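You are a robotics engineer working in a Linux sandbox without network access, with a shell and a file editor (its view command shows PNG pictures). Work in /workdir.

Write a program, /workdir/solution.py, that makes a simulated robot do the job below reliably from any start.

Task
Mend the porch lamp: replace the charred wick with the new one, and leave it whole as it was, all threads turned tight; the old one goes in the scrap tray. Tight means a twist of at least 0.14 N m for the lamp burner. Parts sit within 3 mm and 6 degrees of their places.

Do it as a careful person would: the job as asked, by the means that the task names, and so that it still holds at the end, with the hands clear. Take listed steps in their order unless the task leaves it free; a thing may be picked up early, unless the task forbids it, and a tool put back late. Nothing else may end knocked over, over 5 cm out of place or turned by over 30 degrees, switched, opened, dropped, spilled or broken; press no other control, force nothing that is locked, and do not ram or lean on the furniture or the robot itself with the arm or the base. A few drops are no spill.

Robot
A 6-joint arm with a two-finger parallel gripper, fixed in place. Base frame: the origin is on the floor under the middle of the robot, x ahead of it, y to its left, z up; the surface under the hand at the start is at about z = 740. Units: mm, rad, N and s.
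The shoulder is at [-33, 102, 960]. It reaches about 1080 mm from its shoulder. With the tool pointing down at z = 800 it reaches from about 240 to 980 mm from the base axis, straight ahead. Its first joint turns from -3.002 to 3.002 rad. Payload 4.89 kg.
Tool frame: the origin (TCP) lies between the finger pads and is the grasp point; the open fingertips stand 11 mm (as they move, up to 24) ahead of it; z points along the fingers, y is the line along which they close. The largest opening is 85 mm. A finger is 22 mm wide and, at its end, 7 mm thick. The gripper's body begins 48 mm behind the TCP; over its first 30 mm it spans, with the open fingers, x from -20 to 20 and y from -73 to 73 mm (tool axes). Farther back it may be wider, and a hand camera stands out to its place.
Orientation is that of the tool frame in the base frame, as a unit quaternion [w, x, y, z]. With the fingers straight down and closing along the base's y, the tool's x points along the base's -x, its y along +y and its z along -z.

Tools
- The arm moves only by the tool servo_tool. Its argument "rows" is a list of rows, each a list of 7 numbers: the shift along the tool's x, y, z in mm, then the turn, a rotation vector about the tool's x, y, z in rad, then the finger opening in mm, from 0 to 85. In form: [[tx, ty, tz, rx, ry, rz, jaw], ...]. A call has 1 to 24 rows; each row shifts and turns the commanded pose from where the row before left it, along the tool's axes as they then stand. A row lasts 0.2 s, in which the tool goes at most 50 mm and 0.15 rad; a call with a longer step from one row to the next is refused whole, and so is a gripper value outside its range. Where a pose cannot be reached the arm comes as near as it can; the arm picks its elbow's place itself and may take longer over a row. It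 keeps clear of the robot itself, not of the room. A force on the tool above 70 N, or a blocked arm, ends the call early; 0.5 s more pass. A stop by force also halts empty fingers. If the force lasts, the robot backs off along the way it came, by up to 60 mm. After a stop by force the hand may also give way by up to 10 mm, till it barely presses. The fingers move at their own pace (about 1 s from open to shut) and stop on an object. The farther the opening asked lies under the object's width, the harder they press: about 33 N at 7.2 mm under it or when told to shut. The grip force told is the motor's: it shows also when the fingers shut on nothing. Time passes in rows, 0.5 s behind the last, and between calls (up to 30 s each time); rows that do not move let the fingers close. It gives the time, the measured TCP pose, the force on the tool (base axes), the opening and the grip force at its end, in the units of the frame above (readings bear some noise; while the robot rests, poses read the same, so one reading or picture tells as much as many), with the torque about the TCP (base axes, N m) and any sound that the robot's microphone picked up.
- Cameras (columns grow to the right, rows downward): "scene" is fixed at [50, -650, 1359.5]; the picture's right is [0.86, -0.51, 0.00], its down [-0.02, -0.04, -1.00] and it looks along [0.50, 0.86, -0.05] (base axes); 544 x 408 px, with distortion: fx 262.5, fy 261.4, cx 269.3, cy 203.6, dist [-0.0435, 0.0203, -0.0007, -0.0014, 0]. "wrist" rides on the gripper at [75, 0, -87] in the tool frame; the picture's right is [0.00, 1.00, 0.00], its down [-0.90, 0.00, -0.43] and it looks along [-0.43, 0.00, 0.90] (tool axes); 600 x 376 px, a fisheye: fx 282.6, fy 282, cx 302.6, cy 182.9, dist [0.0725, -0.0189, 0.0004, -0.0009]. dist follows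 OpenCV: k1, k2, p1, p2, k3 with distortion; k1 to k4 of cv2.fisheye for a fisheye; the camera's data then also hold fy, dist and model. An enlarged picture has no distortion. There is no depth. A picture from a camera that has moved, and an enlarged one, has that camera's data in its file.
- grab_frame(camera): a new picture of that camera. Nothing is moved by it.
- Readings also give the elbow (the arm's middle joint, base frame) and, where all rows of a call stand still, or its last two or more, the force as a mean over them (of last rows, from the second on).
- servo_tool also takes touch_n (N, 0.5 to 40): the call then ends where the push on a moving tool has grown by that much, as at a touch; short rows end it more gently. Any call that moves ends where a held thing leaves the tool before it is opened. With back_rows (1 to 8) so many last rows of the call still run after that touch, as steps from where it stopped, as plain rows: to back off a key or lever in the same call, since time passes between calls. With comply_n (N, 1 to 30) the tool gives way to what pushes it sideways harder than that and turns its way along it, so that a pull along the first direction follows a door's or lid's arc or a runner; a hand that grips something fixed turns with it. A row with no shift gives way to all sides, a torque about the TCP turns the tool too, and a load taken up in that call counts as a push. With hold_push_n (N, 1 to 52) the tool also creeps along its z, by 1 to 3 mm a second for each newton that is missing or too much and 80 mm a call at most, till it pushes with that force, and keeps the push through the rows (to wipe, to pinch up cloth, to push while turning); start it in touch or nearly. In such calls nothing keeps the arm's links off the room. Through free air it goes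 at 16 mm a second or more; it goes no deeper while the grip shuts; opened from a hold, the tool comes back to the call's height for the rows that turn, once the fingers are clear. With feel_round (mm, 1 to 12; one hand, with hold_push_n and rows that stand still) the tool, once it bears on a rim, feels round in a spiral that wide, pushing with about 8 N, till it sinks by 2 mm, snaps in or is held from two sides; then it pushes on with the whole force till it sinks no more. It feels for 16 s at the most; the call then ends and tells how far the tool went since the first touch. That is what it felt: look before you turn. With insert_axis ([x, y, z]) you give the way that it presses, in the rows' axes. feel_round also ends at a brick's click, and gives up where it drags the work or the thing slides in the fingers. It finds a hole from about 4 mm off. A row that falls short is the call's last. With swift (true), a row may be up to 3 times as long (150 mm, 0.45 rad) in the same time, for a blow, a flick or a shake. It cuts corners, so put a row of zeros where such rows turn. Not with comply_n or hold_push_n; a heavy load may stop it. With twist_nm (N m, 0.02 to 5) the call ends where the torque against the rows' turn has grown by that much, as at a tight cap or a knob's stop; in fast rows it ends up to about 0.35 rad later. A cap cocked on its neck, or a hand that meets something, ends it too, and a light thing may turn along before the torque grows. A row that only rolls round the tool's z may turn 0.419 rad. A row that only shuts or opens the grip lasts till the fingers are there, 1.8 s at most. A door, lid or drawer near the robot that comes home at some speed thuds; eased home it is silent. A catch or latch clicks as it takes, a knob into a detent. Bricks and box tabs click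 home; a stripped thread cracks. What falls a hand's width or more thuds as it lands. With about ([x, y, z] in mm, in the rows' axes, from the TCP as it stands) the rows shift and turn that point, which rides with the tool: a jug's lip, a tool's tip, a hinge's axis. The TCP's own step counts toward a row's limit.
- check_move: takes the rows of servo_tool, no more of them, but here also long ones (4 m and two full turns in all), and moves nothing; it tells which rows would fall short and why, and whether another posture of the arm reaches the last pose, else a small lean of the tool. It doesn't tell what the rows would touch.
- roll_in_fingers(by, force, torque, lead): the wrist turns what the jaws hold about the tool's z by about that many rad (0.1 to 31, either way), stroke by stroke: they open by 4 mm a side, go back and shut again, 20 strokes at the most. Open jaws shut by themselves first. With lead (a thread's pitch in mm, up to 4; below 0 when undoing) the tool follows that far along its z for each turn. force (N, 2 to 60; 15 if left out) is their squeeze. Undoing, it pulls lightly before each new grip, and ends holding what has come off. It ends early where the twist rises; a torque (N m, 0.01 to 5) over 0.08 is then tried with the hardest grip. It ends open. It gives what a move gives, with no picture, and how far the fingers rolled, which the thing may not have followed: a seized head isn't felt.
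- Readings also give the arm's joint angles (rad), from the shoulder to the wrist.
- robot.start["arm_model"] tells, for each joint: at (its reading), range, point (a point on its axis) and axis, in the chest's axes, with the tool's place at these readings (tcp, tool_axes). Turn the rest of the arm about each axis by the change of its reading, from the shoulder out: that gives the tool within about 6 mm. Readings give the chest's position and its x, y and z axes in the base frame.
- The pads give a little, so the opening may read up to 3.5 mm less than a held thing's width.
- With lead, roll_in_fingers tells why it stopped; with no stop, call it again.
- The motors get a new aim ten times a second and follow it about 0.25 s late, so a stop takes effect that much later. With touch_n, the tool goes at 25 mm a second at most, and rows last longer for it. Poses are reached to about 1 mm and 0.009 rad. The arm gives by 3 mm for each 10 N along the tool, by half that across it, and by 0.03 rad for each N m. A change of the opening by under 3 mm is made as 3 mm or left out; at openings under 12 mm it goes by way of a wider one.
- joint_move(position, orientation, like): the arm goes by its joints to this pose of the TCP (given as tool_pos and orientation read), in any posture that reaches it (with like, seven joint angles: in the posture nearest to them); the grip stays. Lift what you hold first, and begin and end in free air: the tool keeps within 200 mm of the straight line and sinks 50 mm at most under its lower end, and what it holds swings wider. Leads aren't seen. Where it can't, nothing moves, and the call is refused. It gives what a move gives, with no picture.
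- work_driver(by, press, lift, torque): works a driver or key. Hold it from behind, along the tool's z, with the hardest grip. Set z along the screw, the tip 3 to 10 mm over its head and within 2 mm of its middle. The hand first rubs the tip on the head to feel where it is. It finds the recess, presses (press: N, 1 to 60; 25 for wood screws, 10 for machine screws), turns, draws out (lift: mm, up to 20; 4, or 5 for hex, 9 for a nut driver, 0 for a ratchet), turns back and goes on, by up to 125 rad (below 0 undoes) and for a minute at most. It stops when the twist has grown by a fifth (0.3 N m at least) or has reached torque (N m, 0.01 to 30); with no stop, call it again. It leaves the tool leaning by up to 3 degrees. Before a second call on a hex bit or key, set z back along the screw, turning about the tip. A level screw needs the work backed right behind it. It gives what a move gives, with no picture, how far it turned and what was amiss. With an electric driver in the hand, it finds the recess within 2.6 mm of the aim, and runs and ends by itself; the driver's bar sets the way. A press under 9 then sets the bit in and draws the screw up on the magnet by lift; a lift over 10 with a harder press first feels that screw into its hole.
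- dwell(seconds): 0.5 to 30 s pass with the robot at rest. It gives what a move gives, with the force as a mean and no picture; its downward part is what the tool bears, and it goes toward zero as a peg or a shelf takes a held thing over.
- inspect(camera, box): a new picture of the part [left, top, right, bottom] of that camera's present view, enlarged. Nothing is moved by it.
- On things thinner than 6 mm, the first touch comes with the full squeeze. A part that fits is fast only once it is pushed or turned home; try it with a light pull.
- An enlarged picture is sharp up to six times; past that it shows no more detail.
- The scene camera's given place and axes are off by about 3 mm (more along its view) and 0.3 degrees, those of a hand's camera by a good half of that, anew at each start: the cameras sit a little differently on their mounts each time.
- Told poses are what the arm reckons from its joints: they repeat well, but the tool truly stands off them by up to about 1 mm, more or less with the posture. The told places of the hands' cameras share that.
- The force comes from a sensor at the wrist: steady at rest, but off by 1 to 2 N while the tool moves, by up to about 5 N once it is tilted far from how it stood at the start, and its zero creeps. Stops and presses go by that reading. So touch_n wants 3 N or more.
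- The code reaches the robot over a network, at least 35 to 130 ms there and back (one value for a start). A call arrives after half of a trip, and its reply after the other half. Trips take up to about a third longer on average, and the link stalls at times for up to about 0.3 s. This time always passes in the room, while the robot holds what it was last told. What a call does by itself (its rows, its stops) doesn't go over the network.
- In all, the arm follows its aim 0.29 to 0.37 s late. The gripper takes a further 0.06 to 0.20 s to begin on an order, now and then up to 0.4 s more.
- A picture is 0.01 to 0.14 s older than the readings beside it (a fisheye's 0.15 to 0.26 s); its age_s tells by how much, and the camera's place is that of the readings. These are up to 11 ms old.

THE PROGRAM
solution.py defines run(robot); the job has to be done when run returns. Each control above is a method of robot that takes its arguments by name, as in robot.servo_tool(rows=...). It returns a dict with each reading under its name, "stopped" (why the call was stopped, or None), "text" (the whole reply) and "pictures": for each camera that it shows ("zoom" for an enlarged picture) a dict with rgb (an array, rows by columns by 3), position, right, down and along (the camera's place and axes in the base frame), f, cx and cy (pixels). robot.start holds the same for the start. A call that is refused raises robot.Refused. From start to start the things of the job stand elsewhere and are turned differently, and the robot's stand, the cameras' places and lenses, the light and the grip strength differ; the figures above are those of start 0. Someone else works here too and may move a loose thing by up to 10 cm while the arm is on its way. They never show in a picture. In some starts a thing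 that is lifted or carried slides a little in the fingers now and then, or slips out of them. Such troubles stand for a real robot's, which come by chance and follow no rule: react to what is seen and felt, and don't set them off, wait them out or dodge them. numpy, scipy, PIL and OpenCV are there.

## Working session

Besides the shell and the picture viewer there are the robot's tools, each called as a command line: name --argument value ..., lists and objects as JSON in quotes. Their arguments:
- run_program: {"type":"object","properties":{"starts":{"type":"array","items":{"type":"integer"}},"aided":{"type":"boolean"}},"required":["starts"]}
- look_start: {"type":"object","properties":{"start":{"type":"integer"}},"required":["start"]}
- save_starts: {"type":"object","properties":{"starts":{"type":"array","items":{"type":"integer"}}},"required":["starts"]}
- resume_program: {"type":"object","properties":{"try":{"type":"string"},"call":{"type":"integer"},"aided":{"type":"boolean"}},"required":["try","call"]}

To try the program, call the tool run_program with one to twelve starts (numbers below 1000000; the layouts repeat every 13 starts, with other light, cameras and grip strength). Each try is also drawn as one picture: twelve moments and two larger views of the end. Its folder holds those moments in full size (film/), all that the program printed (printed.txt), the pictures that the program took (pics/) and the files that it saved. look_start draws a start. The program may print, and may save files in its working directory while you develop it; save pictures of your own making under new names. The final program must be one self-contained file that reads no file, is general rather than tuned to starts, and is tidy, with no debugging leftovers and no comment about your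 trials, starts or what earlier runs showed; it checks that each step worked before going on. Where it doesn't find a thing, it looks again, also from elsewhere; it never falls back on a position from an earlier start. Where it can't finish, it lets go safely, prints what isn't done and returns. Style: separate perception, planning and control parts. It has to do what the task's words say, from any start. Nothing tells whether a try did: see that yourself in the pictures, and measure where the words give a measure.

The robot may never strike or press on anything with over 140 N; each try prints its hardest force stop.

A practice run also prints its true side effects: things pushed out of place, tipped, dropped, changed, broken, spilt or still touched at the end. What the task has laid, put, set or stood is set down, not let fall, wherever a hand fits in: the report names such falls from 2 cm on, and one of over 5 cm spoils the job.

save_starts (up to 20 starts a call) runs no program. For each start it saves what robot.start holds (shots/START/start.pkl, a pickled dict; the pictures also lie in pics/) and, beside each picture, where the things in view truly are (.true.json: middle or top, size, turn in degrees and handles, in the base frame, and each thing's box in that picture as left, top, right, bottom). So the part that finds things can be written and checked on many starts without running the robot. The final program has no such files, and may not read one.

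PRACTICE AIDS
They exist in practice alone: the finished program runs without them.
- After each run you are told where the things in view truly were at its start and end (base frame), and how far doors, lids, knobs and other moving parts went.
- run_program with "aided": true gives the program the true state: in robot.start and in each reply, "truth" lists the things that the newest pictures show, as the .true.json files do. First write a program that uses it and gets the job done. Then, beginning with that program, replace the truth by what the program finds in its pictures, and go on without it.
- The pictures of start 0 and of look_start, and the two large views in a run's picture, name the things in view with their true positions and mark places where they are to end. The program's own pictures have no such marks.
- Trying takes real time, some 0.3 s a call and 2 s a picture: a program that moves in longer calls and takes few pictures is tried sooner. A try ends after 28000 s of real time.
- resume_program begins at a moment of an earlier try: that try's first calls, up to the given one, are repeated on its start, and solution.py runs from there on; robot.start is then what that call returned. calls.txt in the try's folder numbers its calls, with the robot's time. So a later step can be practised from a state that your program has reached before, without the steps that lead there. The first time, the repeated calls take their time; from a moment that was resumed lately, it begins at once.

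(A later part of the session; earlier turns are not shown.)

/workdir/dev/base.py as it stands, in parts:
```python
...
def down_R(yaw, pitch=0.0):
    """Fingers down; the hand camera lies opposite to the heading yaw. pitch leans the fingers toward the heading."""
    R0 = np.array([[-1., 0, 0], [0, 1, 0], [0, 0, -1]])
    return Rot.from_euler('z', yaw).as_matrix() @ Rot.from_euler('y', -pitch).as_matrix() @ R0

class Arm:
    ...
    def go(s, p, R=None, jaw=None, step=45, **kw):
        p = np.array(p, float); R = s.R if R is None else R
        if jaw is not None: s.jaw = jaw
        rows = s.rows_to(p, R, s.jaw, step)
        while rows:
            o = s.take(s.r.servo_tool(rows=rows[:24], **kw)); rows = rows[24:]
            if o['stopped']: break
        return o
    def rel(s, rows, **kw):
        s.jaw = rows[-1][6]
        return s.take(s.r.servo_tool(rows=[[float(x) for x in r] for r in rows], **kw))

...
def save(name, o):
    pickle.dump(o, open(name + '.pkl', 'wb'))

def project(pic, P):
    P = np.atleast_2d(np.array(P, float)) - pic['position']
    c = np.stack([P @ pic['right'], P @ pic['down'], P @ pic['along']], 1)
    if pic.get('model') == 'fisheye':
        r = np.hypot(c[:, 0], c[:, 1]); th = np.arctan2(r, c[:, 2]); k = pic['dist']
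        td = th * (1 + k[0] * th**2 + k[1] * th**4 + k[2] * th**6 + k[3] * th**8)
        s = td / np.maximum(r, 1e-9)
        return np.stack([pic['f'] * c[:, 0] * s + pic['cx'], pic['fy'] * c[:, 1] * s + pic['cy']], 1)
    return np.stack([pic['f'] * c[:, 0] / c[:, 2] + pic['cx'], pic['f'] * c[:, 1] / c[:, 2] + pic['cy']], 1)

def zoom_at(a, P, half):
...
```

View /workdir/pics/a.png

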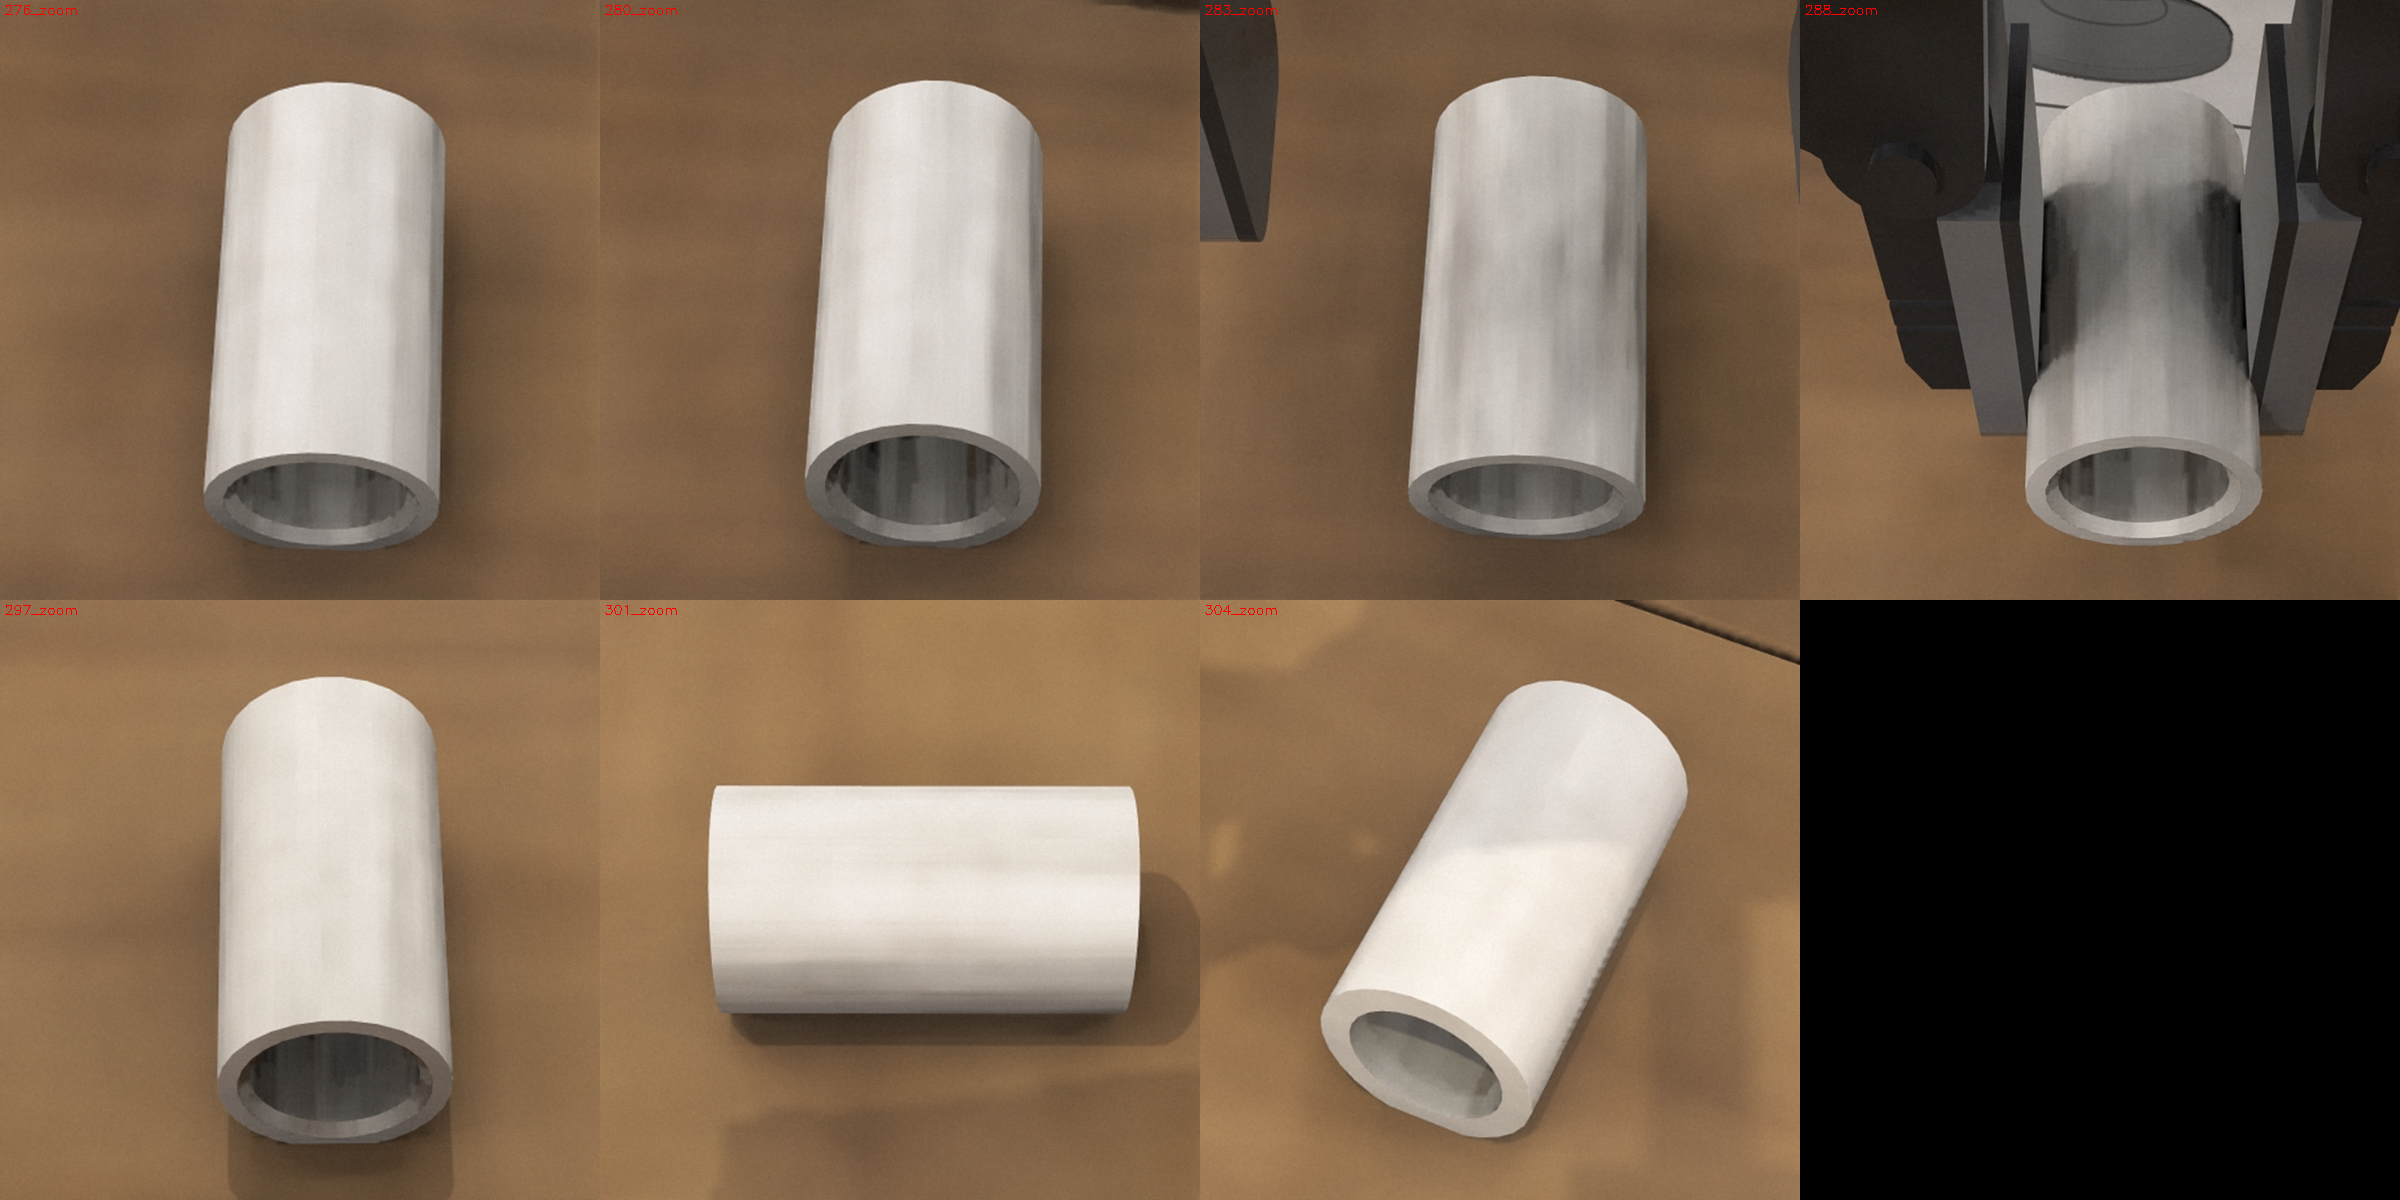

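```bash
cd /workdir; cat > dev/prof.py <<'EOF'
# rectify side views onto the vertical plane through the lamp axis, with a mm grid
import sys, json, cv2, numpy as np
sys.path.insert(0, 'dev')
from base import project
def load(f):
    d = json.load(open(f + '.json'))
    d = {k: (np.array(v) if isinstance(v, list) else v) for k, v in d.items()}
    d['rgb'] = cv2.imread(f + '.png')[:, :, ::-1].copy(); return d
def rect(f, C, r, z0, z1, s=8):
    p = load(f); h = np.array(C + [0.]) - p['position']; h[2] = 0; h /= np.linalg.norm(h); l = np.array([h[1], -h[0], 0])
    X, Zz = np.meshgrid(np.arange(-r, r, 1 / s), np.arange(z1, z0, -1 / s))
    P = np.array(C + [0.]) + X.reshape(-1, 1) * l + Zz.reshape(-1, 1) * np.array([0, 0, 1.])
    uv = project(p, P).astype(np.float32).reshape(X.shape + (2,))
    im = cv2.remap(p['rgb'][:, :, ::-1].copy(), uv[..., 0], uv[..., 1], cv2.INTER_CUBIC)
    ov = im.copy()
    for x in range(-r // 5 * 5, r, 5): cv2.line(ov, (int((x + r) * s), 0), (int((x + r) * s), 5000), (0, 0, 255) if x % 10 == 0 else (255, 0, 0), 1)
    for z in range(z0 // 5 * 5, z1, 5): cv2.line(ov, (0, int((z1 - z) * s)), (5000, int((z1 - z) * s)), (0, 0, 255) if z % 10 == 0 else (255, 0, 0), 1)
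    im = cv2.addWeighted(im, .7, ov, .3, 0)
    for z in range(z0 // 10 * 10, z1, 10): cv2.putText(im, str(z), (0, int((z1 - z) * s)), 0, .4, (0, 0, 255))
    for x in range(-r // 10 * 10, r, 10): cv2.putText(im, str(x), (int((x + r) * s), 12), 0, .4, (0, 0, 255))
    return im
if __name__ == '__main__':
    L = [437., 567.]
    a = rect('runs/003_start0/pics/050_zoom', L, 35, 850, 995, 7)
    b = rect('runs/003_start0/pics/006_zoom', L, 68, 850, 995, 7)
    c = rect('runs/002_start0/pics/009_zoom', L, 68, 735, 880, 7)
    cv2.imwrite('pics/a.png', np.hstack([a, b, c]))
    a = rect('runs/005_start0/pics/214_zoom', L, 25, 810, 870, 13)
    b = rect('runs/004_start0/pics/130_zoom', L, 28, 810, 870, 13)
    c = rect('runs/004_start0/pics/124_zoom', [351., 471.], 20, 730, 790, 13)
    cv2.imwrite('pics/b.png', np.hstack([a, b, c]))
EOF
python3 dev/prof.py
```

```text
(no output)
```

View /workdir/pics/a.png

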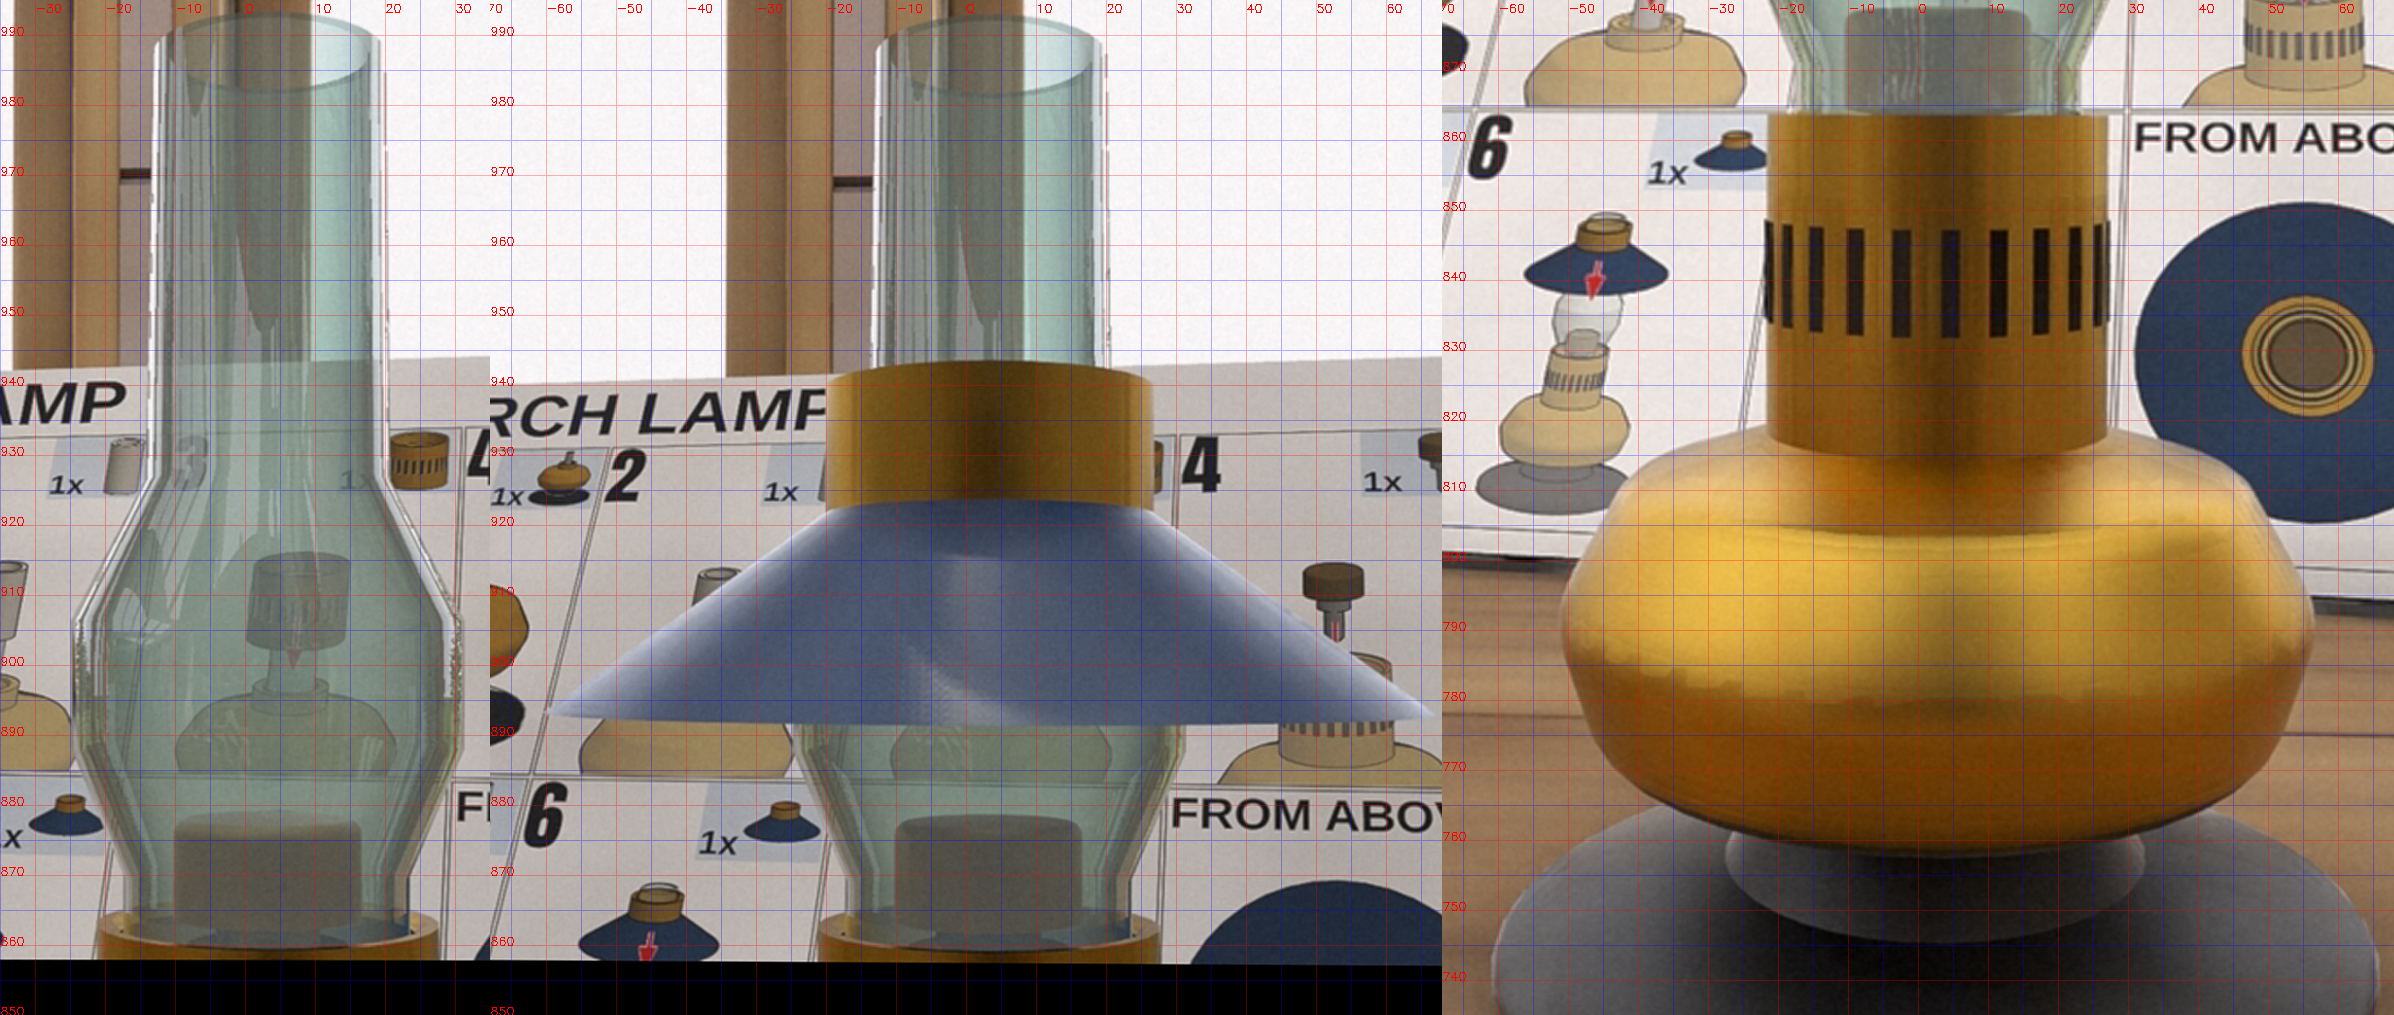

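View /workdir/pics/b.png

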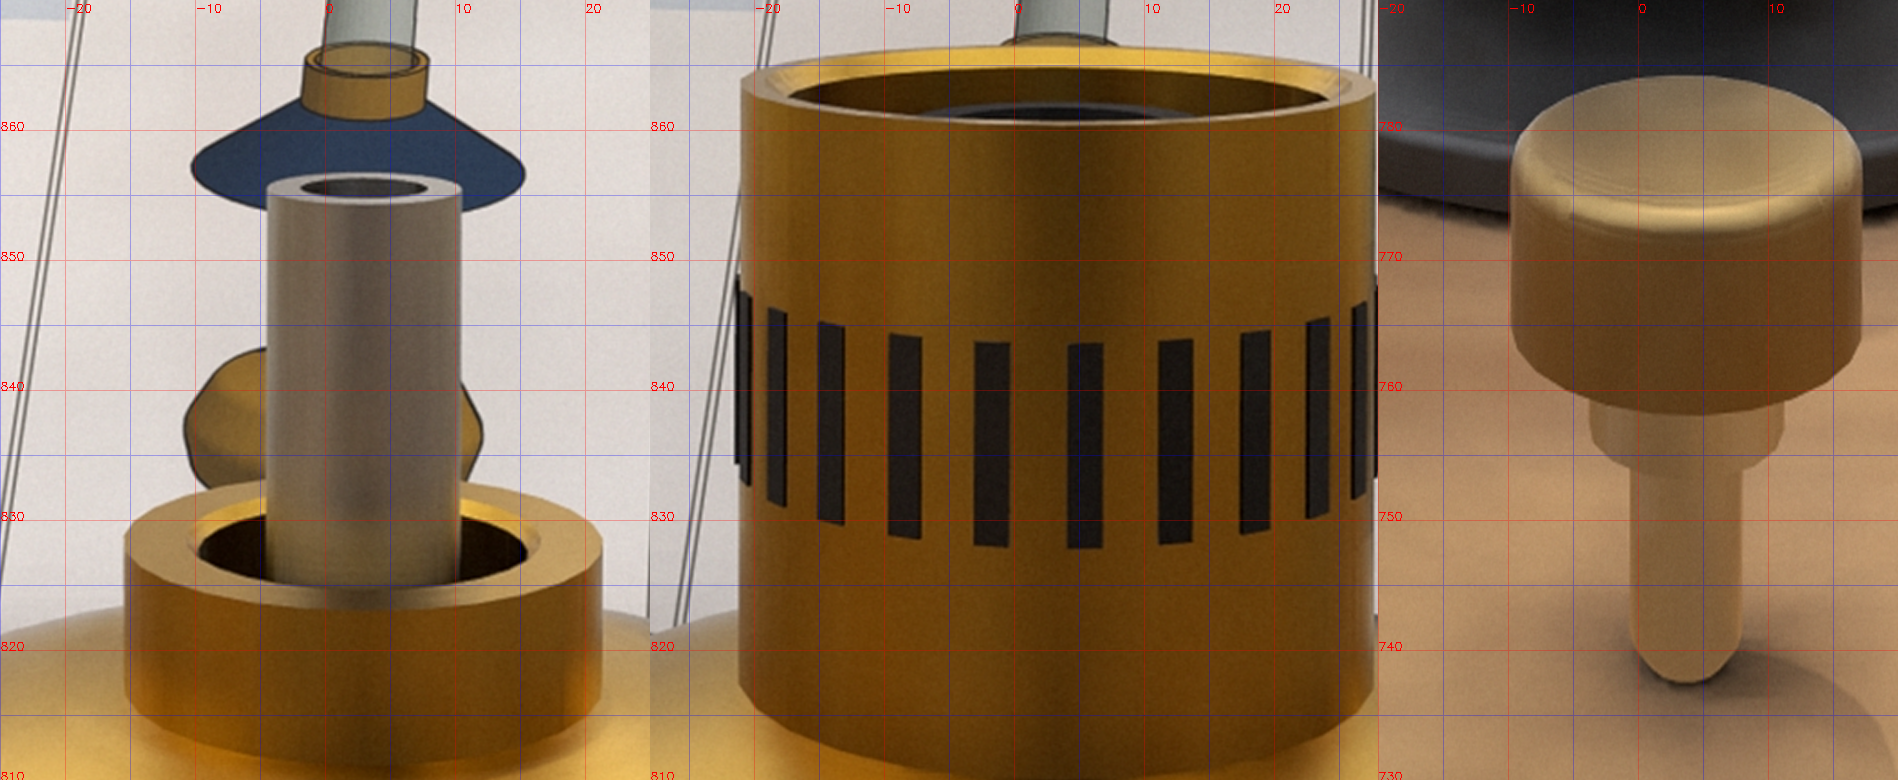

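```bash
cd /workdir; cat dev/base.py > solution.py; cat >> solution.py <<'EOF'

def run(robot):
    a = Arm(robot)
    Z = np.array([0, 0, 1.])
    parts = dict(font=([437, 567, 845], 900, 35), shade=([511, 394, 765], 850, 70), burner=([292, 524, 770], 900, 40), spreader=([351, 471, 765], 850, 30),
                 chimney=([301, 609, 850], 920, 45), old=([726, 401, 770], 850, 30))
    out = []
    for n, (P, z, half) in parts.items():
        P = np.array(P, float); az = np.arctan2(P[1], P[0] - 60)
        a.go([a.p[0], a.p[1], 960]); a.go([P[0], P[1], 960], down_R(az))
        for dy, dz in ((0, 0), (-1.9, 10), (1.9, 30)):
            a.go([P[0], P[1], z + dz], down_R(az + dy / 2)); a.go([P[0], P[1], z + dz], down_R(az + dy)); a.rel([[0] * 6 + [85]] * 2)
            o = zoom_at(a, P, half); out.append((n, a.p, a.R, o['pictures']['zoom'], o['truth']))
            a.go(a.p, down_R(az + dy / 2))
        a.go(a.p, down_R(az))
    save('multi', out)
EOF
```

```text
(no output)
```

resume_program --try "005_start0" --call 187 --aided true

```text
start 0: the program ran to its end; ended at 490 s after 126 calls; force stops 0; side effects: none; picture: runs/007_start0/film.png
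truly, at the start (base frame, mm): lamp font middle [437.0, 567.0, 798.0], turned 22.0 degrees; new wick middle [407.0, 835.0, 751.0], turned 136.0 degrees; glass chimney middle [437.0, 567.0, 920.0], turned 22.0 degrees; enamel shade middle [437.0, 567.0, 916.0], turned 22.0 degrees; lamp burner middle [437.0, 567.0, 841.0], turned 22.0 degrees; scrap tray inside top [726.0, 400.0, 744.0], turned -50.0 degrees
truly, at the end (base frame, mm): lamp font middle [437.0, 567.0, 798.0], turned 22.0 degrees; new wick middle [407.0, 835.0, 751.0], turned 136.0 degrees; flame spreader middle [351.0, 471.0, 760.0], turned 22.0 degrees; glass chimney middle [301.0, 609.0, 807.0], turned 22.0 degrees; enamel shade middle [511.0, 394.0, 764.0], turned 22.0 degrees; lamp burner middle [292.0, 524.0, 762.0], turned 30.0 degrees; charred wick middle [726.0, 401.0, 765.0], turned 22.0 degrees; scrap tray inside top [726.0, 400.0, 744.0], turned -50.0 degrees; scrap tray middle [726.0, 400.0, 752.0], turned -50.0 degrees; porch lamp leaflet middle [613.0, 821.0, 873.0], turned -52.0 degrees
 [259, 122, 345, 208] 6.85 times; it has an f, cx and cy of its own
       lamp font [437.0, 567.0, 798.0] 22.0 0
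       new wick [407.0, 835.0, 751.0] 136.0 90
       flame spreader [351.0, 471.0, 760.0] 22.0 0
       lamp burner [292.0, 524.0, 762.0] 30.0 0
       charred wick [726.0, 401.0, 765.0] 22.0 0
zoom [262, 119, 341, 197] 7.45 times; it has an f, cx and cy of its own
       lamp font [437.0, 567.0, 798.0] 22.0 0
       new wick [407.0, 835.0, 751.0] 136.0 90
       flame spreader [351.0, 471.0, 760.0] 22.0 0
       lamp burner [292.0, 524.0, 762.0] 30.0 0
       charred wick [726.0, 401.0, 765.0] 22.0 0
zoom [232, 110, 377, 255] 3.98 times; it has an f, cx and cy of its own
       lamp font [437.0, 567.0, 798.0] 22.0 0
       new wick [407.0, 835.0, 751.0] 136.0 90
       flame spreader [351.0, 471.0, 760.0] 22.0 0
       lamp burner [292.0, 524.0, 762.0] 30.0 0
       charred wick [726.0, 401.0, 765.0] 22.0 0
zoom [235, 105, 374, 244] 4.16 times; it has an f, cx and cy of its own
       lamp font [437.0, 567.0, 798.0] 22.0 0
       new wick [407.0, 835.0, 751.0] 136.0 90
       flame spreader [351.0, 471.0, 760.0] 22.0 0
       lamp burner [292.0, 524.0, 762.0] 30.0 0
       charred wick [726.0, 401.0, 765.0] 22.0 0
zoom [237, 102, 363, 228] 4.60 times; it has an f, cx and cy of its own
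       lamp font [437.0, 567.0, 798.0] 22.0 0
       new wick [407.0, 835.0, 751.0] 136.0 90
       flame spreader [351.0, 471.0, 760.0] 22.0 0
       lamp burner [292.0, 524.0, 762.0] 30.0 0
       charred wick [726.0, 401.0, 765.0] 22.0 0
zoom [257, 129, 349, 222] 6.34 times; it has an f, cx and cy of its own
       lamp font [437.0, 567.0, 798.0] 22.0 0
       new wick [407.0, 835.0, 751.0] 136.0 90
       flame spreader [351.0, 471.0, 760.0] 22.0 0
       lamp burner [292.0, 524.0, 762.0] 30.0 0
       charred wick [726.0, 401.0, 765.0] 22.0 0
zoom [257, 124, 345, 212] 6.69 times; it has an f, cx and cy of its own
       lamp font [437.0, 567.0, 798.0] 22.0 0
       new wick [407.0, 835.0, 751.0] 136.0 90
       flame spreader [351.0, 471.0, 760.0] 22.0 0
       lamp burner [292.0, 524.0, 762.0] 30.0 0
       charred wick [726.0, 401.0, 765.0] 22.0 0
zoom [262, 121, 342, 201] 7.37 times; it has an f, cx and cy of its own
       lamp font [437.0, 567.0, 798.0] 22.0 0
       new wick [407.0, 835.0, 751.0] 136.0 90
       flame spreader [351.0, 471.0, 760.0] 22.0 0
       lamp burner [292.0, 524.0, 762.0] 30.0 0
       charred wick [726.0, 401.0, 765.0] 22.0 0
```

```bash
cd /workdir; ls runs/007*; cat dev/base.py > solution.py; cat >> solution.py <<'EOF'

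def run(robot):
    a = Arm(robot)
    Z = np.array([0, 0, 1.])
    T = {t['name']: t for t in robot.start['truth']}
    L = np.array(T['lamp font']['centre']); L[2] = 0
    az = np.arctan2(L[1], L[0] - 60); h = np.array([np.cos(az), np.sin(az), 0])
    out = []
    def keep(n, o):
        out.append((n, a.p, a.R, list(o['pictures'].values())[0], o['truth']))
    a0 = np.arctan2(a.p[1], a.p[0] - 60)
    for t in (0, .5, 1):
        y = a0 + (az - a0) * t
        a.go(np.array([60 + 480 * np.cos(y), 480 * np.sin(y), 1200]), down_R(y, 0.2)); a.rel([[0] * 6 + [85]] * 2)
        if t != .5: keep('over', robot.grab_frame(camera='wrist'))
    for dy, dz in ((0, 0), (-1.9, 0), (1.9, 0)):
        a.go(L + 1020 * Z, down_R(az + dy / 2)); a.go(L + 1020 * Z, down_R(az + dy)); a.rel([[0] * 6 + [85]] * 2)
        keep('lamp', robot.inspect(camera='wrist', box=[190, 50, 415, 275]))
        a.go(a.p, down_R(az + dy / 2))
    a.go(a.p, down_R(az))
    for n, key in (('new wick', 'centre'), ('scrap tray inside', 'top')):
        W = np.array([t for o in out for t in o[4] if t['name'] == n][-1][key]); W[2] = 0
        y = np.arctan2(W[1], W[0] - 60); g = np.array([np.cos(y), np.sin(y), 0])
        a.go(np.array([60, 0, 1050]) + 520 * np.array([np.cos(az), np.sin(az), 0]), down_R(az))
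        a.go(np.array([60, 0, 1050]) + 520 * g, down_R(y))
        a.go(W - 70 * g + 1000 * Z); a.go(W - 40 * g + 910 * Z); a.rel([[0] * 6 + [85]] * 2)
        keep(n, robot.inspect(camera='wrist', box=[170, 20, 435, 285]))
        a.go(W - 70 * g + 1000 * Z); a.go(np.array([60, 0, 1050]) + 520 * g, down_R(y)); az = y
    save('survey', out)
    print({t['name']: (t.get('centre'), t['yaw']) for o in out for t in o[4]})
EOF
```

```text
calls.txt
film
film.png
multi.pkl
pics
printed.txt
solution.py
```

run_program --starts '[0,1,2,3,4,5,6,7,8,9,10,11]' --aided true

```text
start 0: the program ran to its end; ended at 52 s after 40 calls; force stops 0; side effects: none; picture: runs/008_start0/film.png
truly, at the start (base frame, mm): lamp font middle [437.0, 567.0, 798.0], turned 22.0 degrees; new wick middle [407.0, 835.0, 751.0], turned 136.0 degrees; glass chimney middle [437.0, 567.0, 920.0], turned 22.0 degrees; enamel shade middle [437.0, 567.0, 916.0], turned 22.0 degrees; lamp burner middle [437.0, 567.0, 841.0], turned 22.0 degrees; scrap tray inside top [726.0, 400.0, 744.0], turned -50.0 degrees
truly, at the end (base frame, mm): lamp font middle [437.0, 567.0, 798.0], turned 22.0 degrees; new wick middle [407.0, 835.0, 751.0], turned 136.0 degrees; glass chimney middle [437.0, 567.0, 920.0], turned 22.0 degrees; enamel shade middle [437.0, 567.0, 916.0], turned 22.0 degrees; lamp burner middle [437.0, 567.0, 841.0], turned 22.0 degrees; scrap tray inside top [726.0, 400.0, 744.0], turned -50.0 degrees; scrap tray middle [726.0, 400.0, 752.0], turned -50.0 degrees
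{'lamp font': ([437.0, 567.0, 798.0], 22.0), 'new wick': ([407.0, 835.0, 751.0], 136.0), 'glass chimney': ([437.0, 567.0, 920.0], 22.0), 'enamel shade': ([437.0, 567.0, 916.0], 22.0), 'lamp burner': ([437.0, 567.0, 841.0], 22.0), 'scrap tray inside': (None, -50.0), 'flame spreader': ([437.0, 567.0, 858.0], 22.0), 'porch lamp leaflet': ([613.0, 821.0, 873.0], -52.0), 'wick board': ([329.0, 792.0, 751.0], -44.0), 'scrap tray': ([726.0, 400.0, 752.0], -50.0)}

start 1: the program ran to its end; ended at 56 s after 40 calls; force stops 0; side effects: none; picture: runs/008_start1/film.png
truly, at the start (base frame, mm): lamp font middle [578.0, 670.0, 798.0], turned -39.0 degrees; new wick middle [413.0, 737.0, 770.0], turned 143.0 degrees; glass chimney middle [578.0, 670.0, 920.0], turned -39.0 degrees; enamel shade middle [578.0, 670.0, 916.0], turned -39.0 degrees; lamp burner middle [578.0, 670.0, 841.0], turned -39.0 degrees; scrap tray inside top [838.0, 421.0, 744.0], turned -49.0 degrees
truly, at the end (base frame, mm): lamp font middle [578.0, 670.0, 798.0], turned -39.0 degrees; new wick middle [413.0, 737.0, 770.0], turned 143.0 degrees; glass chimney middle [578.0, 670.0, 920.0], turned -39.0 degrees; enamel shade middle [578.0, 670.0, 916.0], turned -39.0 degrees; lamp burner middle [578.0, 670.0, 841.0], turned -39.0 degrees; charred wick middle [578.0, 670.0, 839.0], turned -39.0 degrees; scrap tray inside top [838.0, 421.0, 744.0], turned -49.0 degrees
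{'lamp font': ([578.0, 670.0, 798.0], -39.0), 'new wick': ([413.0, 737.0, 770.0], 143.0), 'glass chimney': ([578.0, 670.0, 920.0], -39.0), 'enamel shade': ([578.0, 670.0, 916.0], -39.0), 'lamp burner': ([578.0, 670.0, 841.0], -39.0), 'scrap tray inside': (None, -49.0), 'flame spreader': ([578.0, 670.0, 858.0], -39.0), 'porch lamp leaflet': ([823.0, 745.0, 873.0], -38.0), 'wick board': ([447.0, 767.0, 751.0], -46.0), 'scrap tray': ([838.0, 421.0, 752.0], -49.0)}

start 2: the program crashed; ended at 57 s after 40 calls; force stops 0; side effects: none; picture: runs/008_start2/film.png
truly, at the start (base frame, mm): lamp font middle [627.0, 632.0, 798.0], turned -31.0 degrees; new wick middle [319.0, 856.0, 761.0], turned -68.0 degrees; glass chimney middle [627.0, 632.0, 920.0], turned -31.0 degrees; enamel shade middle [627.0, 632.0, 916.0], turned -31.0 degrees; lamp burner middle [627.0, 632.0, 841.0], turned -31.0 degrees; scrap tray inside top [785.0, 519.0, 744.0], turned -21.0 degrees
truly, at the end (base frame, mm): lamp font middle [627.0, 632.0, 798.0], turned -31.0 degrees; new wick middle [319.0, 856.0, 761.0], turned -68.0 degrees; enamel shade middle [627.0, 632.0, 916.0], turned -31.0 degrees; lamp burner middle [627.0, 632.0, 841.0], turned -31.0 degrees; scrap tray inside top [785.0, 519.0, 744.0], turned -21.0 degrees
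truly, parts that move: cake box left side turns from 90 (shut) to 0 (open) degrees: 0 at the start, 0 to 0 on the way, 0 at the end; cake box left lid wing turns from 90 (shut) to 0 (open) degrees: 0 at the start, 0 to 0 on the way, 0 at the end; cake box left back ear turns from 90 (shut) to 0 (open) degrees: 0 at the start, 0 to 0 on the way, 0 at the end
Traceback (most recent call last):
  File "solution.py", line 104, in run
    print({t['name']: (t.get('centre'), t['yaw']) for o in out for t in o[4]})
                                        ~^^^^^^^
KeyError: 'yaw'

start 3: the program crashed; ended at 50 s after 40 calls; force stops 0; side effects: none; picture: runs/008_start3/film.png
truly, at the start (base frame, mm): lamp font middle [664.0, 507.0, 798.0], turned 11.0 degrees; new wick middle [386.0, 732.0, 761.0], turned 93.0 degrees; glass chimney middle [664.0, 507.0, 920.0], turned 11.0 degrees; enamel shade middle [664.0, 507.0, 916.0], turned 11.0 degrees; lamp burner middle [664.0, 507.0, 841.0], turned 11.0 degrees; charred wick middle [664.0, 507.0, 839.0], turned 11.0 degrees; scrap tray inside top [734.0, 311.0, 744.0], turned -24.0 degrees; scrap tray middle [734.0, 311.0, 752.0], turned -24.0 degrees
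truly, at the end (base frame, mm): lamp font middle [664.0, 507.0, 798.0], turned 11.0 degrees; new wick middle [386.0, 732.0, 761.0], turned 93.0 degrees; glass chimney middle [664.0, 507.0, 920.0], turned 11.0 degrees; enamel shade middle [664.0, 507.0, 916.0], turned 11.0 degrees; lamp burner middle [664.0, 507.0, 841.0], turned 11.0 degrees; scrap tray inside top [734.0, 311.0, 744.0], turned -24.0 degrees; scrap tray middle [734.0, 311.0, 752.0], turned -24.0 degrees
truly, parts that move: cake box left front ear turns from 90 (shut) to 0 (open) degrees: -0 at the start, -0 to -0 on the way, -0 at the end; cake box left side turns from 90 (shut) to 0 (open) degrees: 0 at the start, 0 to 0 on the way, 0 at the end
Traceback (most recent call last):
  File "solution.py", line 104, in run
    print({t['name']: (t.get('centre'), t['yaw']) for o in out for t in o[4]})
                                        ~^^^^^^^
KeyError: 'yaw'

start 4: the program ran to its end; ended at 57 s after 40 calls; force stops 0; side effects: none; picture: runs/008_start4/film.png
truly, at the start (base frame, mm): lamp font middle [648.0, 569.0, 798.0], turned -60.0 degrees; new wick middle [418.0, 814.0, 751.0], turned 147.0 degrees; glass chimney middle [648.0, 569.0, 920.0], turned -60.0 degrees; enamel shade middle [648.0, 569.0, 916.0], turned -60.0 degrees; lamp burner middle [648.0, 569.0, 841.0], turned -60.0 degrees; scrap tray inside top [800.0, 381.0, 744.0], turned -47.0 degrees
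truly, at the end (base frame, mm): lamp font middle [648.0, 569.0, 798.0], turned -60.0 degrees; new wick middle [418.0, 814.0, 751.0], turned 147.0 degrees; glass chimney middle [648.0, 569.0, 920.0], turned -60.0 degrees; enamel shade middle [648.0, 569.0, 916.0], turned -60.0 degrees; lamp burner middle [648.0, 569.0, 841.0], turned -60.0 degrees; scrap tray inside top [800.0, 381.0, 744.0], turned -47.0 degrees; scrap tray middle [800.0, 381.0, 752.0], turned -47.0 degrees
{'lamp font': ([648.0, 569.0, 798.0], -60.0), 'new wick': ([418.0, 814.0, 751.0], 147.0), 'glass chimney': ([648.0, 569.0, 920.0], -60.0), 'enamel shade': ([648.0, 569.0, 916.0], -60.0), 'lamp burner': ([648.0, 569.0, 841.0], -60.0), 'scrap tray inside': (None, -47.0), 'flame spreader': ([648.0, 569.0, 858.0], -60.0), 'porch lamp leaflet': ([733.0, 792.0, 873.0], -47.0), 'scrap tray': ([800.0, 381.0, 752.0], -47.0), 'wick board': ([390.0, 730.0, 751.0], -36.0)}

start 5: the program ran to its end; ended at 55 s after 40 calls; force stops 0; side effects: none; picture: runs/008_start5/film.png
truly, at the start (base frame, mm): lamp font middle [543.0, 533.0, 798.0], turned -105.0 degrees; new wick middle [462.0, 736.0, 770.0], turned 33.0 degrees; glass chimney middle [543.0, 533.0, 920.0], turned -105.0 degrees; enamel shade middle [543.0, 533.0, 916.0], turned -105.0 degrees; lamp burner middle [543.0, 533.0, 841.0], turned -105.0 degrees; charred wick middle [543.0, 533.0, 839.0], turned -105.0 degrees; scrap tray inside top [797.0, 316.0, 744.0], turned -33.0 degrees
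truly, at the end (base frame, mm): lamp font middle [543.0, 533.0, 798.0], turned -105.0 degrees; new wick middle [462.0, 736.0, 770.0], turned 33.0 degrees; glass chimney middle [543.0, 533.0, 920.0], turned -105.0 degrees; enamel shade middle [543.0, 533.0, 916.0], turned -105.0 degrees; lamp burner middle [543.0, 533.0, 841.0], turned -105.0 degrees; scrap tray inside top [797.0, 316.0, 744.0], turned -33.0 degrees; scrap tray middle [797.0, 316.0, 752.0], turned -33.0 degrees
{'lamp font': ([543.0, 533.0, 798.0], -105.0), 'new wick': ([462.0, 736.0, 770.0], 33.0), 'glass chimney': ([543.0, 533.0, 920.0], -105.0), 'enamel shade': ([543.0, 533.0, 916.0], -105.0), 'lamp burner': ([543.0, 533.0, 841.0], -105.0), 'scrap tray inside': (None, -33.0), 'flame spreader': ([543.0, 533.0, 858.0], -105.0), 'wick board': ([439.0, 691.0, 751.0], -40.0), 'porch lamp leaflet': ([773.0, 692.0, 873.0], -31.0), 'scrap tray': ([797.0, 316.0, 752.0], -33.0)}

start 6: the program ran to its end; ended at 58 s after 40 calls; force stops 0; side effects: none; picture: runs/008_start6/film.png
truly, at the start (base frame, mm): lamp font middle [564.0, 606.0, 798.0], turned -59.0 degrees; new wick middle [341.0, 808.0, 770.0], turned -150.0 degrees; glass chimney middle [564.0, 606.0, 920.0], turned -59.0 degrees; enamel shade middle [564.0, 606.0, 916.0], turned -59.0 degrees; lamp burner middle [564.0, 606.0, 841.0], turned -59.0 degrees; scrap tray inside top [790.0, 467.0, 744.0], turned -53.0 degrees
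truly, at the end (base frame, mm): lamp font middle [564.0, 606.0, 798.0], turned -59.0 degrees; new wick middle [341.0, 808.0, 770.0], turned -150.0 degrees; glass chimney middle [564.0, 606.0, 920.0], turned -59.0 degrees; enamel shade middle [564.0, 606.0, 916.0], turned -59.0 degrees; lamp burner middle [564.0, 606.0, 841.0], turned -59.0 degrees; scrap tray inside top [790.0, 467.0, 744.0], turned -53.0 degrees
truly, parts that move: cake box left lid wing turns from 90 (shut) to 0 (open) degrees: 0 at the start, 0 to 0 on the way, 0 at the end
{'lamp font': ([564.0, 606.0, 798.0], -59.0), 'new wick': ([341.0, 808.0, 770.0], -150.0), 'glass chimney': ([564.0, 606.0, 920.0], -59.0), 'enamel shade': ([564.0, 606.0, 916.0], -59.0), 'lamp burner': ([564.0, 606.0, 841.0], -59.0), 'scrap tray inside': (None, -53.0), 'flame spreader': ([564.0, 606.0, 858.0], -59.0), 'porch lamp leaflet': ([676.0, 912.0, 873.0], -51.0), 'scrap tray': ([790.0, 467.0, 752.0], -53.0), 'wick board': ([337.0, 863.0, 751.0], -54.0)}

start 7: the program ran to its end; ended at 57 s after 40 calls; force stops 0; side effects: none; picture: runs/008_start7/film.png
truly, at the start (base frame, mm): lamp font middle [530.0, 578.0, 798.0], turned -51.0 degrees; new wick middle [373.0, 847.0, 770.0], turned -67.0 degrees; glass chimney middle [530.0, 578.0, 920.0], turned -51.0 degrees; enamel shade middle [530.0, 578.0, 916.0], turned -51.0 degrees; lamp burner middle [530.0, 578.0, 841.0], turned -51.0 degrees; scrap tray inside top [774.0, 477.0, 744.0], turned -15.0 degrees
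truly, at the end (base frame, mm): lamp font middle [530.0, 578.0, 798.0], turned -51.0 degrees; new wick middle [373.0, 847.0, 770.0], turned -67.0 degrees; glass chimney middle [530.0, 578.0, 920.0], turned -51.0 degrees; enamel shade middle [530.0, 578.0, 916.0], turned -51.0 degrees; lamp burner middle [530.0, 578.0, 841.0], turned -51.0 degrees; scrap tray inside top [774.0, 477.0, 744.0], turned -15.0 degrees
{'lamp font': ([530.0, 578.0, 798.0], -51.0), 'new wick': ([373.0, 847.0, 770.0], -67.0), 'glass chimney': ([530.0, 578.0, 920.0], -51.0), 'enamel shade': ([530.0, 578.0, 916.0], -51.0), 'lamp burner': ([530.0, 578.0, 841.0], -51.0), 'scrap tray inside': (None, -15.0), 'flame spreader': ([530.0, 578.0, 858.0], -51.0), 'scrap tray': ([774.0, 477.0, 752.0], -15.0), 'porch lamp leaflet': ([678.0, 896.0, 873.0], -34.0), 'wick board': ([411.0, 840.0, 751.0], -22.0)}

start 8: the program ran to its end; ended at 54 s after 40 calls; force stops 0; side effects: none; picture: runs/008_start8/film.png
truly, at the start (base frame, mm): lamp font middle [650.0, 555.0, 798.0], turned -42.0 degrees; new wick middle [529.0, 758.0, 761.0], turned -20.0 degrees; glass chimney middle [650.0, 555.0, 920.0], turned -42.0 degrees; enamel shade middle [650.0, 555.0, 916.0], turned -42.0 degrees; lamp burner middle [650.0, 555.0, 841.0], turned -42.0 degrees; scrap tray inside top [812.0, 424.0, 744.0], turned -43.0 degrees
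truly, at the end (base frame, mm): lamp font middle [650.0, 555.0, 798.0], turned -42.0 degrees; new wick middle [529.0, 758.0, 761.0], turned -20.0 degrees; glass chimney middle [650.0, 555.0, 920.0], turned -42.0 degrees; enamel shade middle [650.0, 555.0, 916.0], turned -42.0 degrees; lamp burner middle [650.0, 555.0, 841.0], turned -42.0 degrees; scrap tray inside top [812.0, 424.0, 744.0], turned -43.0 degrees
truly, parts that move: cake box left lid wing turns from 90 (shut) to 0 (open) degrees: 0 at the start, 0 to 0 on the way, 0 at the end
{'lamp font': ([650.0, 555.0, 798.0], -42.0), 'new wick': ([529.0, 758.0, 761.0], -20.0), 'glass chimney': ([650.0, 555.0, 920.0], -42.0), 'enamel shade': ([650.0, 555.0, 916.0], -42.0), 'lamp burner': ([650.0, 555.0, 841.0], -42.0), 'scrap tray inside': (None, -43.0), 'flame spreader': ([650.0, 555.0, 858.0], -42.0), 'porch lamp leaflet': ([793.0, 795.0, 873.0], -35.0), 'scrap tray': ([812.0, 424.0, 752.0], -43.0), 'wick board': ([424.0, 812.0, 751.0], -22.0)}

start 9: the program crashed; ended at 58 s after 40 calls; force stops 0; side effects: none; picture: runs/008_start9/film.png
truly, at the start (base frame, mm): lamp font middle [586.0, 656.0, 798.0], turned -34.0 degrees; new wick middle [498.0, 766.0, 770.0], turned 14.0 degrees; glass chimney middle [586.0, 656.0, 920.0], turned -34.0 degrees; enamel shade middle [586.0, 656.0, 916.0], turned -34.0 degrees; lamp burner middle [586.0, 656.0, 841.0], turned -34.0 degrees; scrap tray inside top [871.0, 432.0, 744.0], turned -57.0 degrees
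truly, at the end (base frame, mm): lamp font middle [586.0, 656.0, 798.0], turned -34.0 degrees; new wick middle [498.0, 766.0, 770.0], turned 14.0 degrees; glass chimney middle [586.0, 656.0, 920.0], turned -34.0 degrees; enamel shade middle [586.0, 656.0, 916.0], turned -34.0 degrees; lamp burner middle [586.0, 656.0, 841.0], turned -34.0 degrees; charred wick middle [586.0, 656.0, 839.0], turned -34.0 degrees; scrap tray inside top [871.0, 432.0, 744.0], turned -57.0 degrees
truly, parts that move: cake box left side turns from 90 (shut) to 0 (open) degrees: 0 at the start, 0 to 0 on the way, 0 at the end
Traceback (most recent call last):
  File "solution.py", line 104, in run
    print({t['name']: (t.get('centre'), t['yaw']) for o in out for t in o[4]})
                                        ~^^^^^^^
KeyError: 'yaw'

start 10: the program ran to its end; ended at 55 s after 40 calls; force stops 0; side effects: none; picture: runs/008_start10/film.png
truly, at the start (base frame, mm): lamp font middle [615.0, 607.0, 798.0], turned -25.0 degrees; new wick middle [417.0, 811.0, 770.0], turned 22.0 degrees; glass chimney middle [615.0, 607.0, 920.0], turned -25.0 degrees; enamel shade middle [615.0, 607.0, 916.0], turned -25.0 degrees; lamp burner middle [615.0, 607.0, 841.0], turned -25.0 degrees; scrap tray inside top [822.0, 383.0, 744.0], turned -46.0 degrees
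truly, at the end (base frame, mm): lamp font middle [615.0, 607.0, 798.0], turned -25.0 degrees; new wick middle [417.0, 811.0, 770.0], turned 22.0 degrees; glass chimney middle [615.0, 607.0, 920.0], turned -25.0 degrees; enamel shade middle [615.0, 607.0, 916.0], turned -25.0 degrees; lamp burner middle [615.0, 607.0, 841.0], turned -25.0 degrees; scrap tray inside top [822.0, 383.0, 744.0], turned -46.0 degrees
{'lamp font': ([615.0, 607.0, 798.0], -25.0), 'new wick': ([417.0, 811.0, 770.0], 22.0), 'glass chimney': ([615.0, 607.0, 920.0], -25.0), 'enamel shade': ([615.0, 607.0, 916.0], -25.0), 'lamp burner': ([615.0, 607.0, 841.0], -25.0), 'scrap tray inside': (None, -46.0), 'flame spreader': ([615.0, 607.0, 858.0], -25.0), 'porch lamp leaflet': ([781.0, 799.0, 873.0], -51.0), 'wick board': ([445.0, 787.0, 751.0], -26.0), 'scrap tray': ([822.0, 383.0, 752.0], -46.0)}

start 11: the program ran to its end; ended at 53 s after 40 calls; force stops 0; side effects: none; picture: runs/008_start11/film.png
truly, at the start (base frame, mm): lamp font middle [460.0, 626.0, 798.0], turned -49.0 degrees; new wick middle [346.0, 661.0, 770.0], turned -174.0 degrees; glass chimney middle [460.0, 626.0, 920.0], turned -49.0 degrees; enamel shade middle [460.0, 626.0, 916.0], turned -49.0 degrees; lamp burner middle [460.0, 626.0, 841.0], turned -49.0 degrees; scrap tray inside top [741.0, 345.0, 744.0], turned -77.0 degrees
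truly, at the end (base frame, mm): lamp font middle [460.0, 626.0, 798.0], turned -49.0 degrees; new wick middle [346.0, 661.0, 770.0], turned -174.0 degrees; glass chimney middle [460.0, 626.0, 920.0], turned -49.0 degrees; enamel shade middle [460.0, 626.0, 916.0], turned -49.0 degrees; lamp burner middle [460.0, 626.0, 841.0], turned -49.0 degrees; scrap tray inside top [741.0, 345.0, 744.0], turned -77.0 degrees; scrap tray middle [741.0, 345.0, 752.0], turned -77.0 degrees
{'lamp font': ([460.0, 626.0, 798.0], -49.0), 'new wick': ([346.0, 661.0, 770.0], -174.0), 'glass chimney': ([460.0, 626.0, 920.0], -49.0), 'enamel shade': ([460.0, 626.0, 916.0], -49.0), 'lamp burner': ([460.0, 626.0, 841.0], -49.0), 'scrap tray inside': (None, -77.0), 'flame spreader': ([460.0, 626.0, 858.0], -49.0), 'porch lamp leaflet': ([636.0, 728.0, 873.0], -42.0), 'wick board': ([334.0, 713.0, 751.0], -47.0), 'scrap tray': ([741.0, 345.0, 752.0], -77.0)}
```

```bash
cd /workdir; cat > dev/v1.py <<'EOF'
import pickle, cv2, numpy as np
def sheet(ims, n, s=1):
    H = max(i.shape[0] for i in ims); W = max(i.shape[1] for i in ims)
    ims = [cv2.copyMakeBorder(np.ascontiguousarray(i), 0, H - i.shape[0], 0, W - i.shape[1], 0) for i in ims]
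    ims = ims + [np.zeros_like(ims[0])] * ((-len(ims)) % n)
    im = np.vstack([np.hstack(ims[i:i + n]) for i in range(0, len(ims), n)])[:, :, ::-1]
    return cv2.resize(im, None, fx=s, fy=s, interpolation=cv2.INTER_AREA)
if __name__ == '__main__':
    D = [pickle.load(open(f'runs/008_start{s}/survey.pkl', 'rb')) for s in range(12)]
    cv2.imwrite('pics/a.png', sheet([d[1][3]['rgb'][::-1, ::-1] for d in D], 3))
    cv2.imwrite('pics/b.png', sheet([d[5][3]['rgb'][::-1, ::-1] for d in D], 4, .7))
EOF
python3 dev/v1.py
```

```text
(no output)
```

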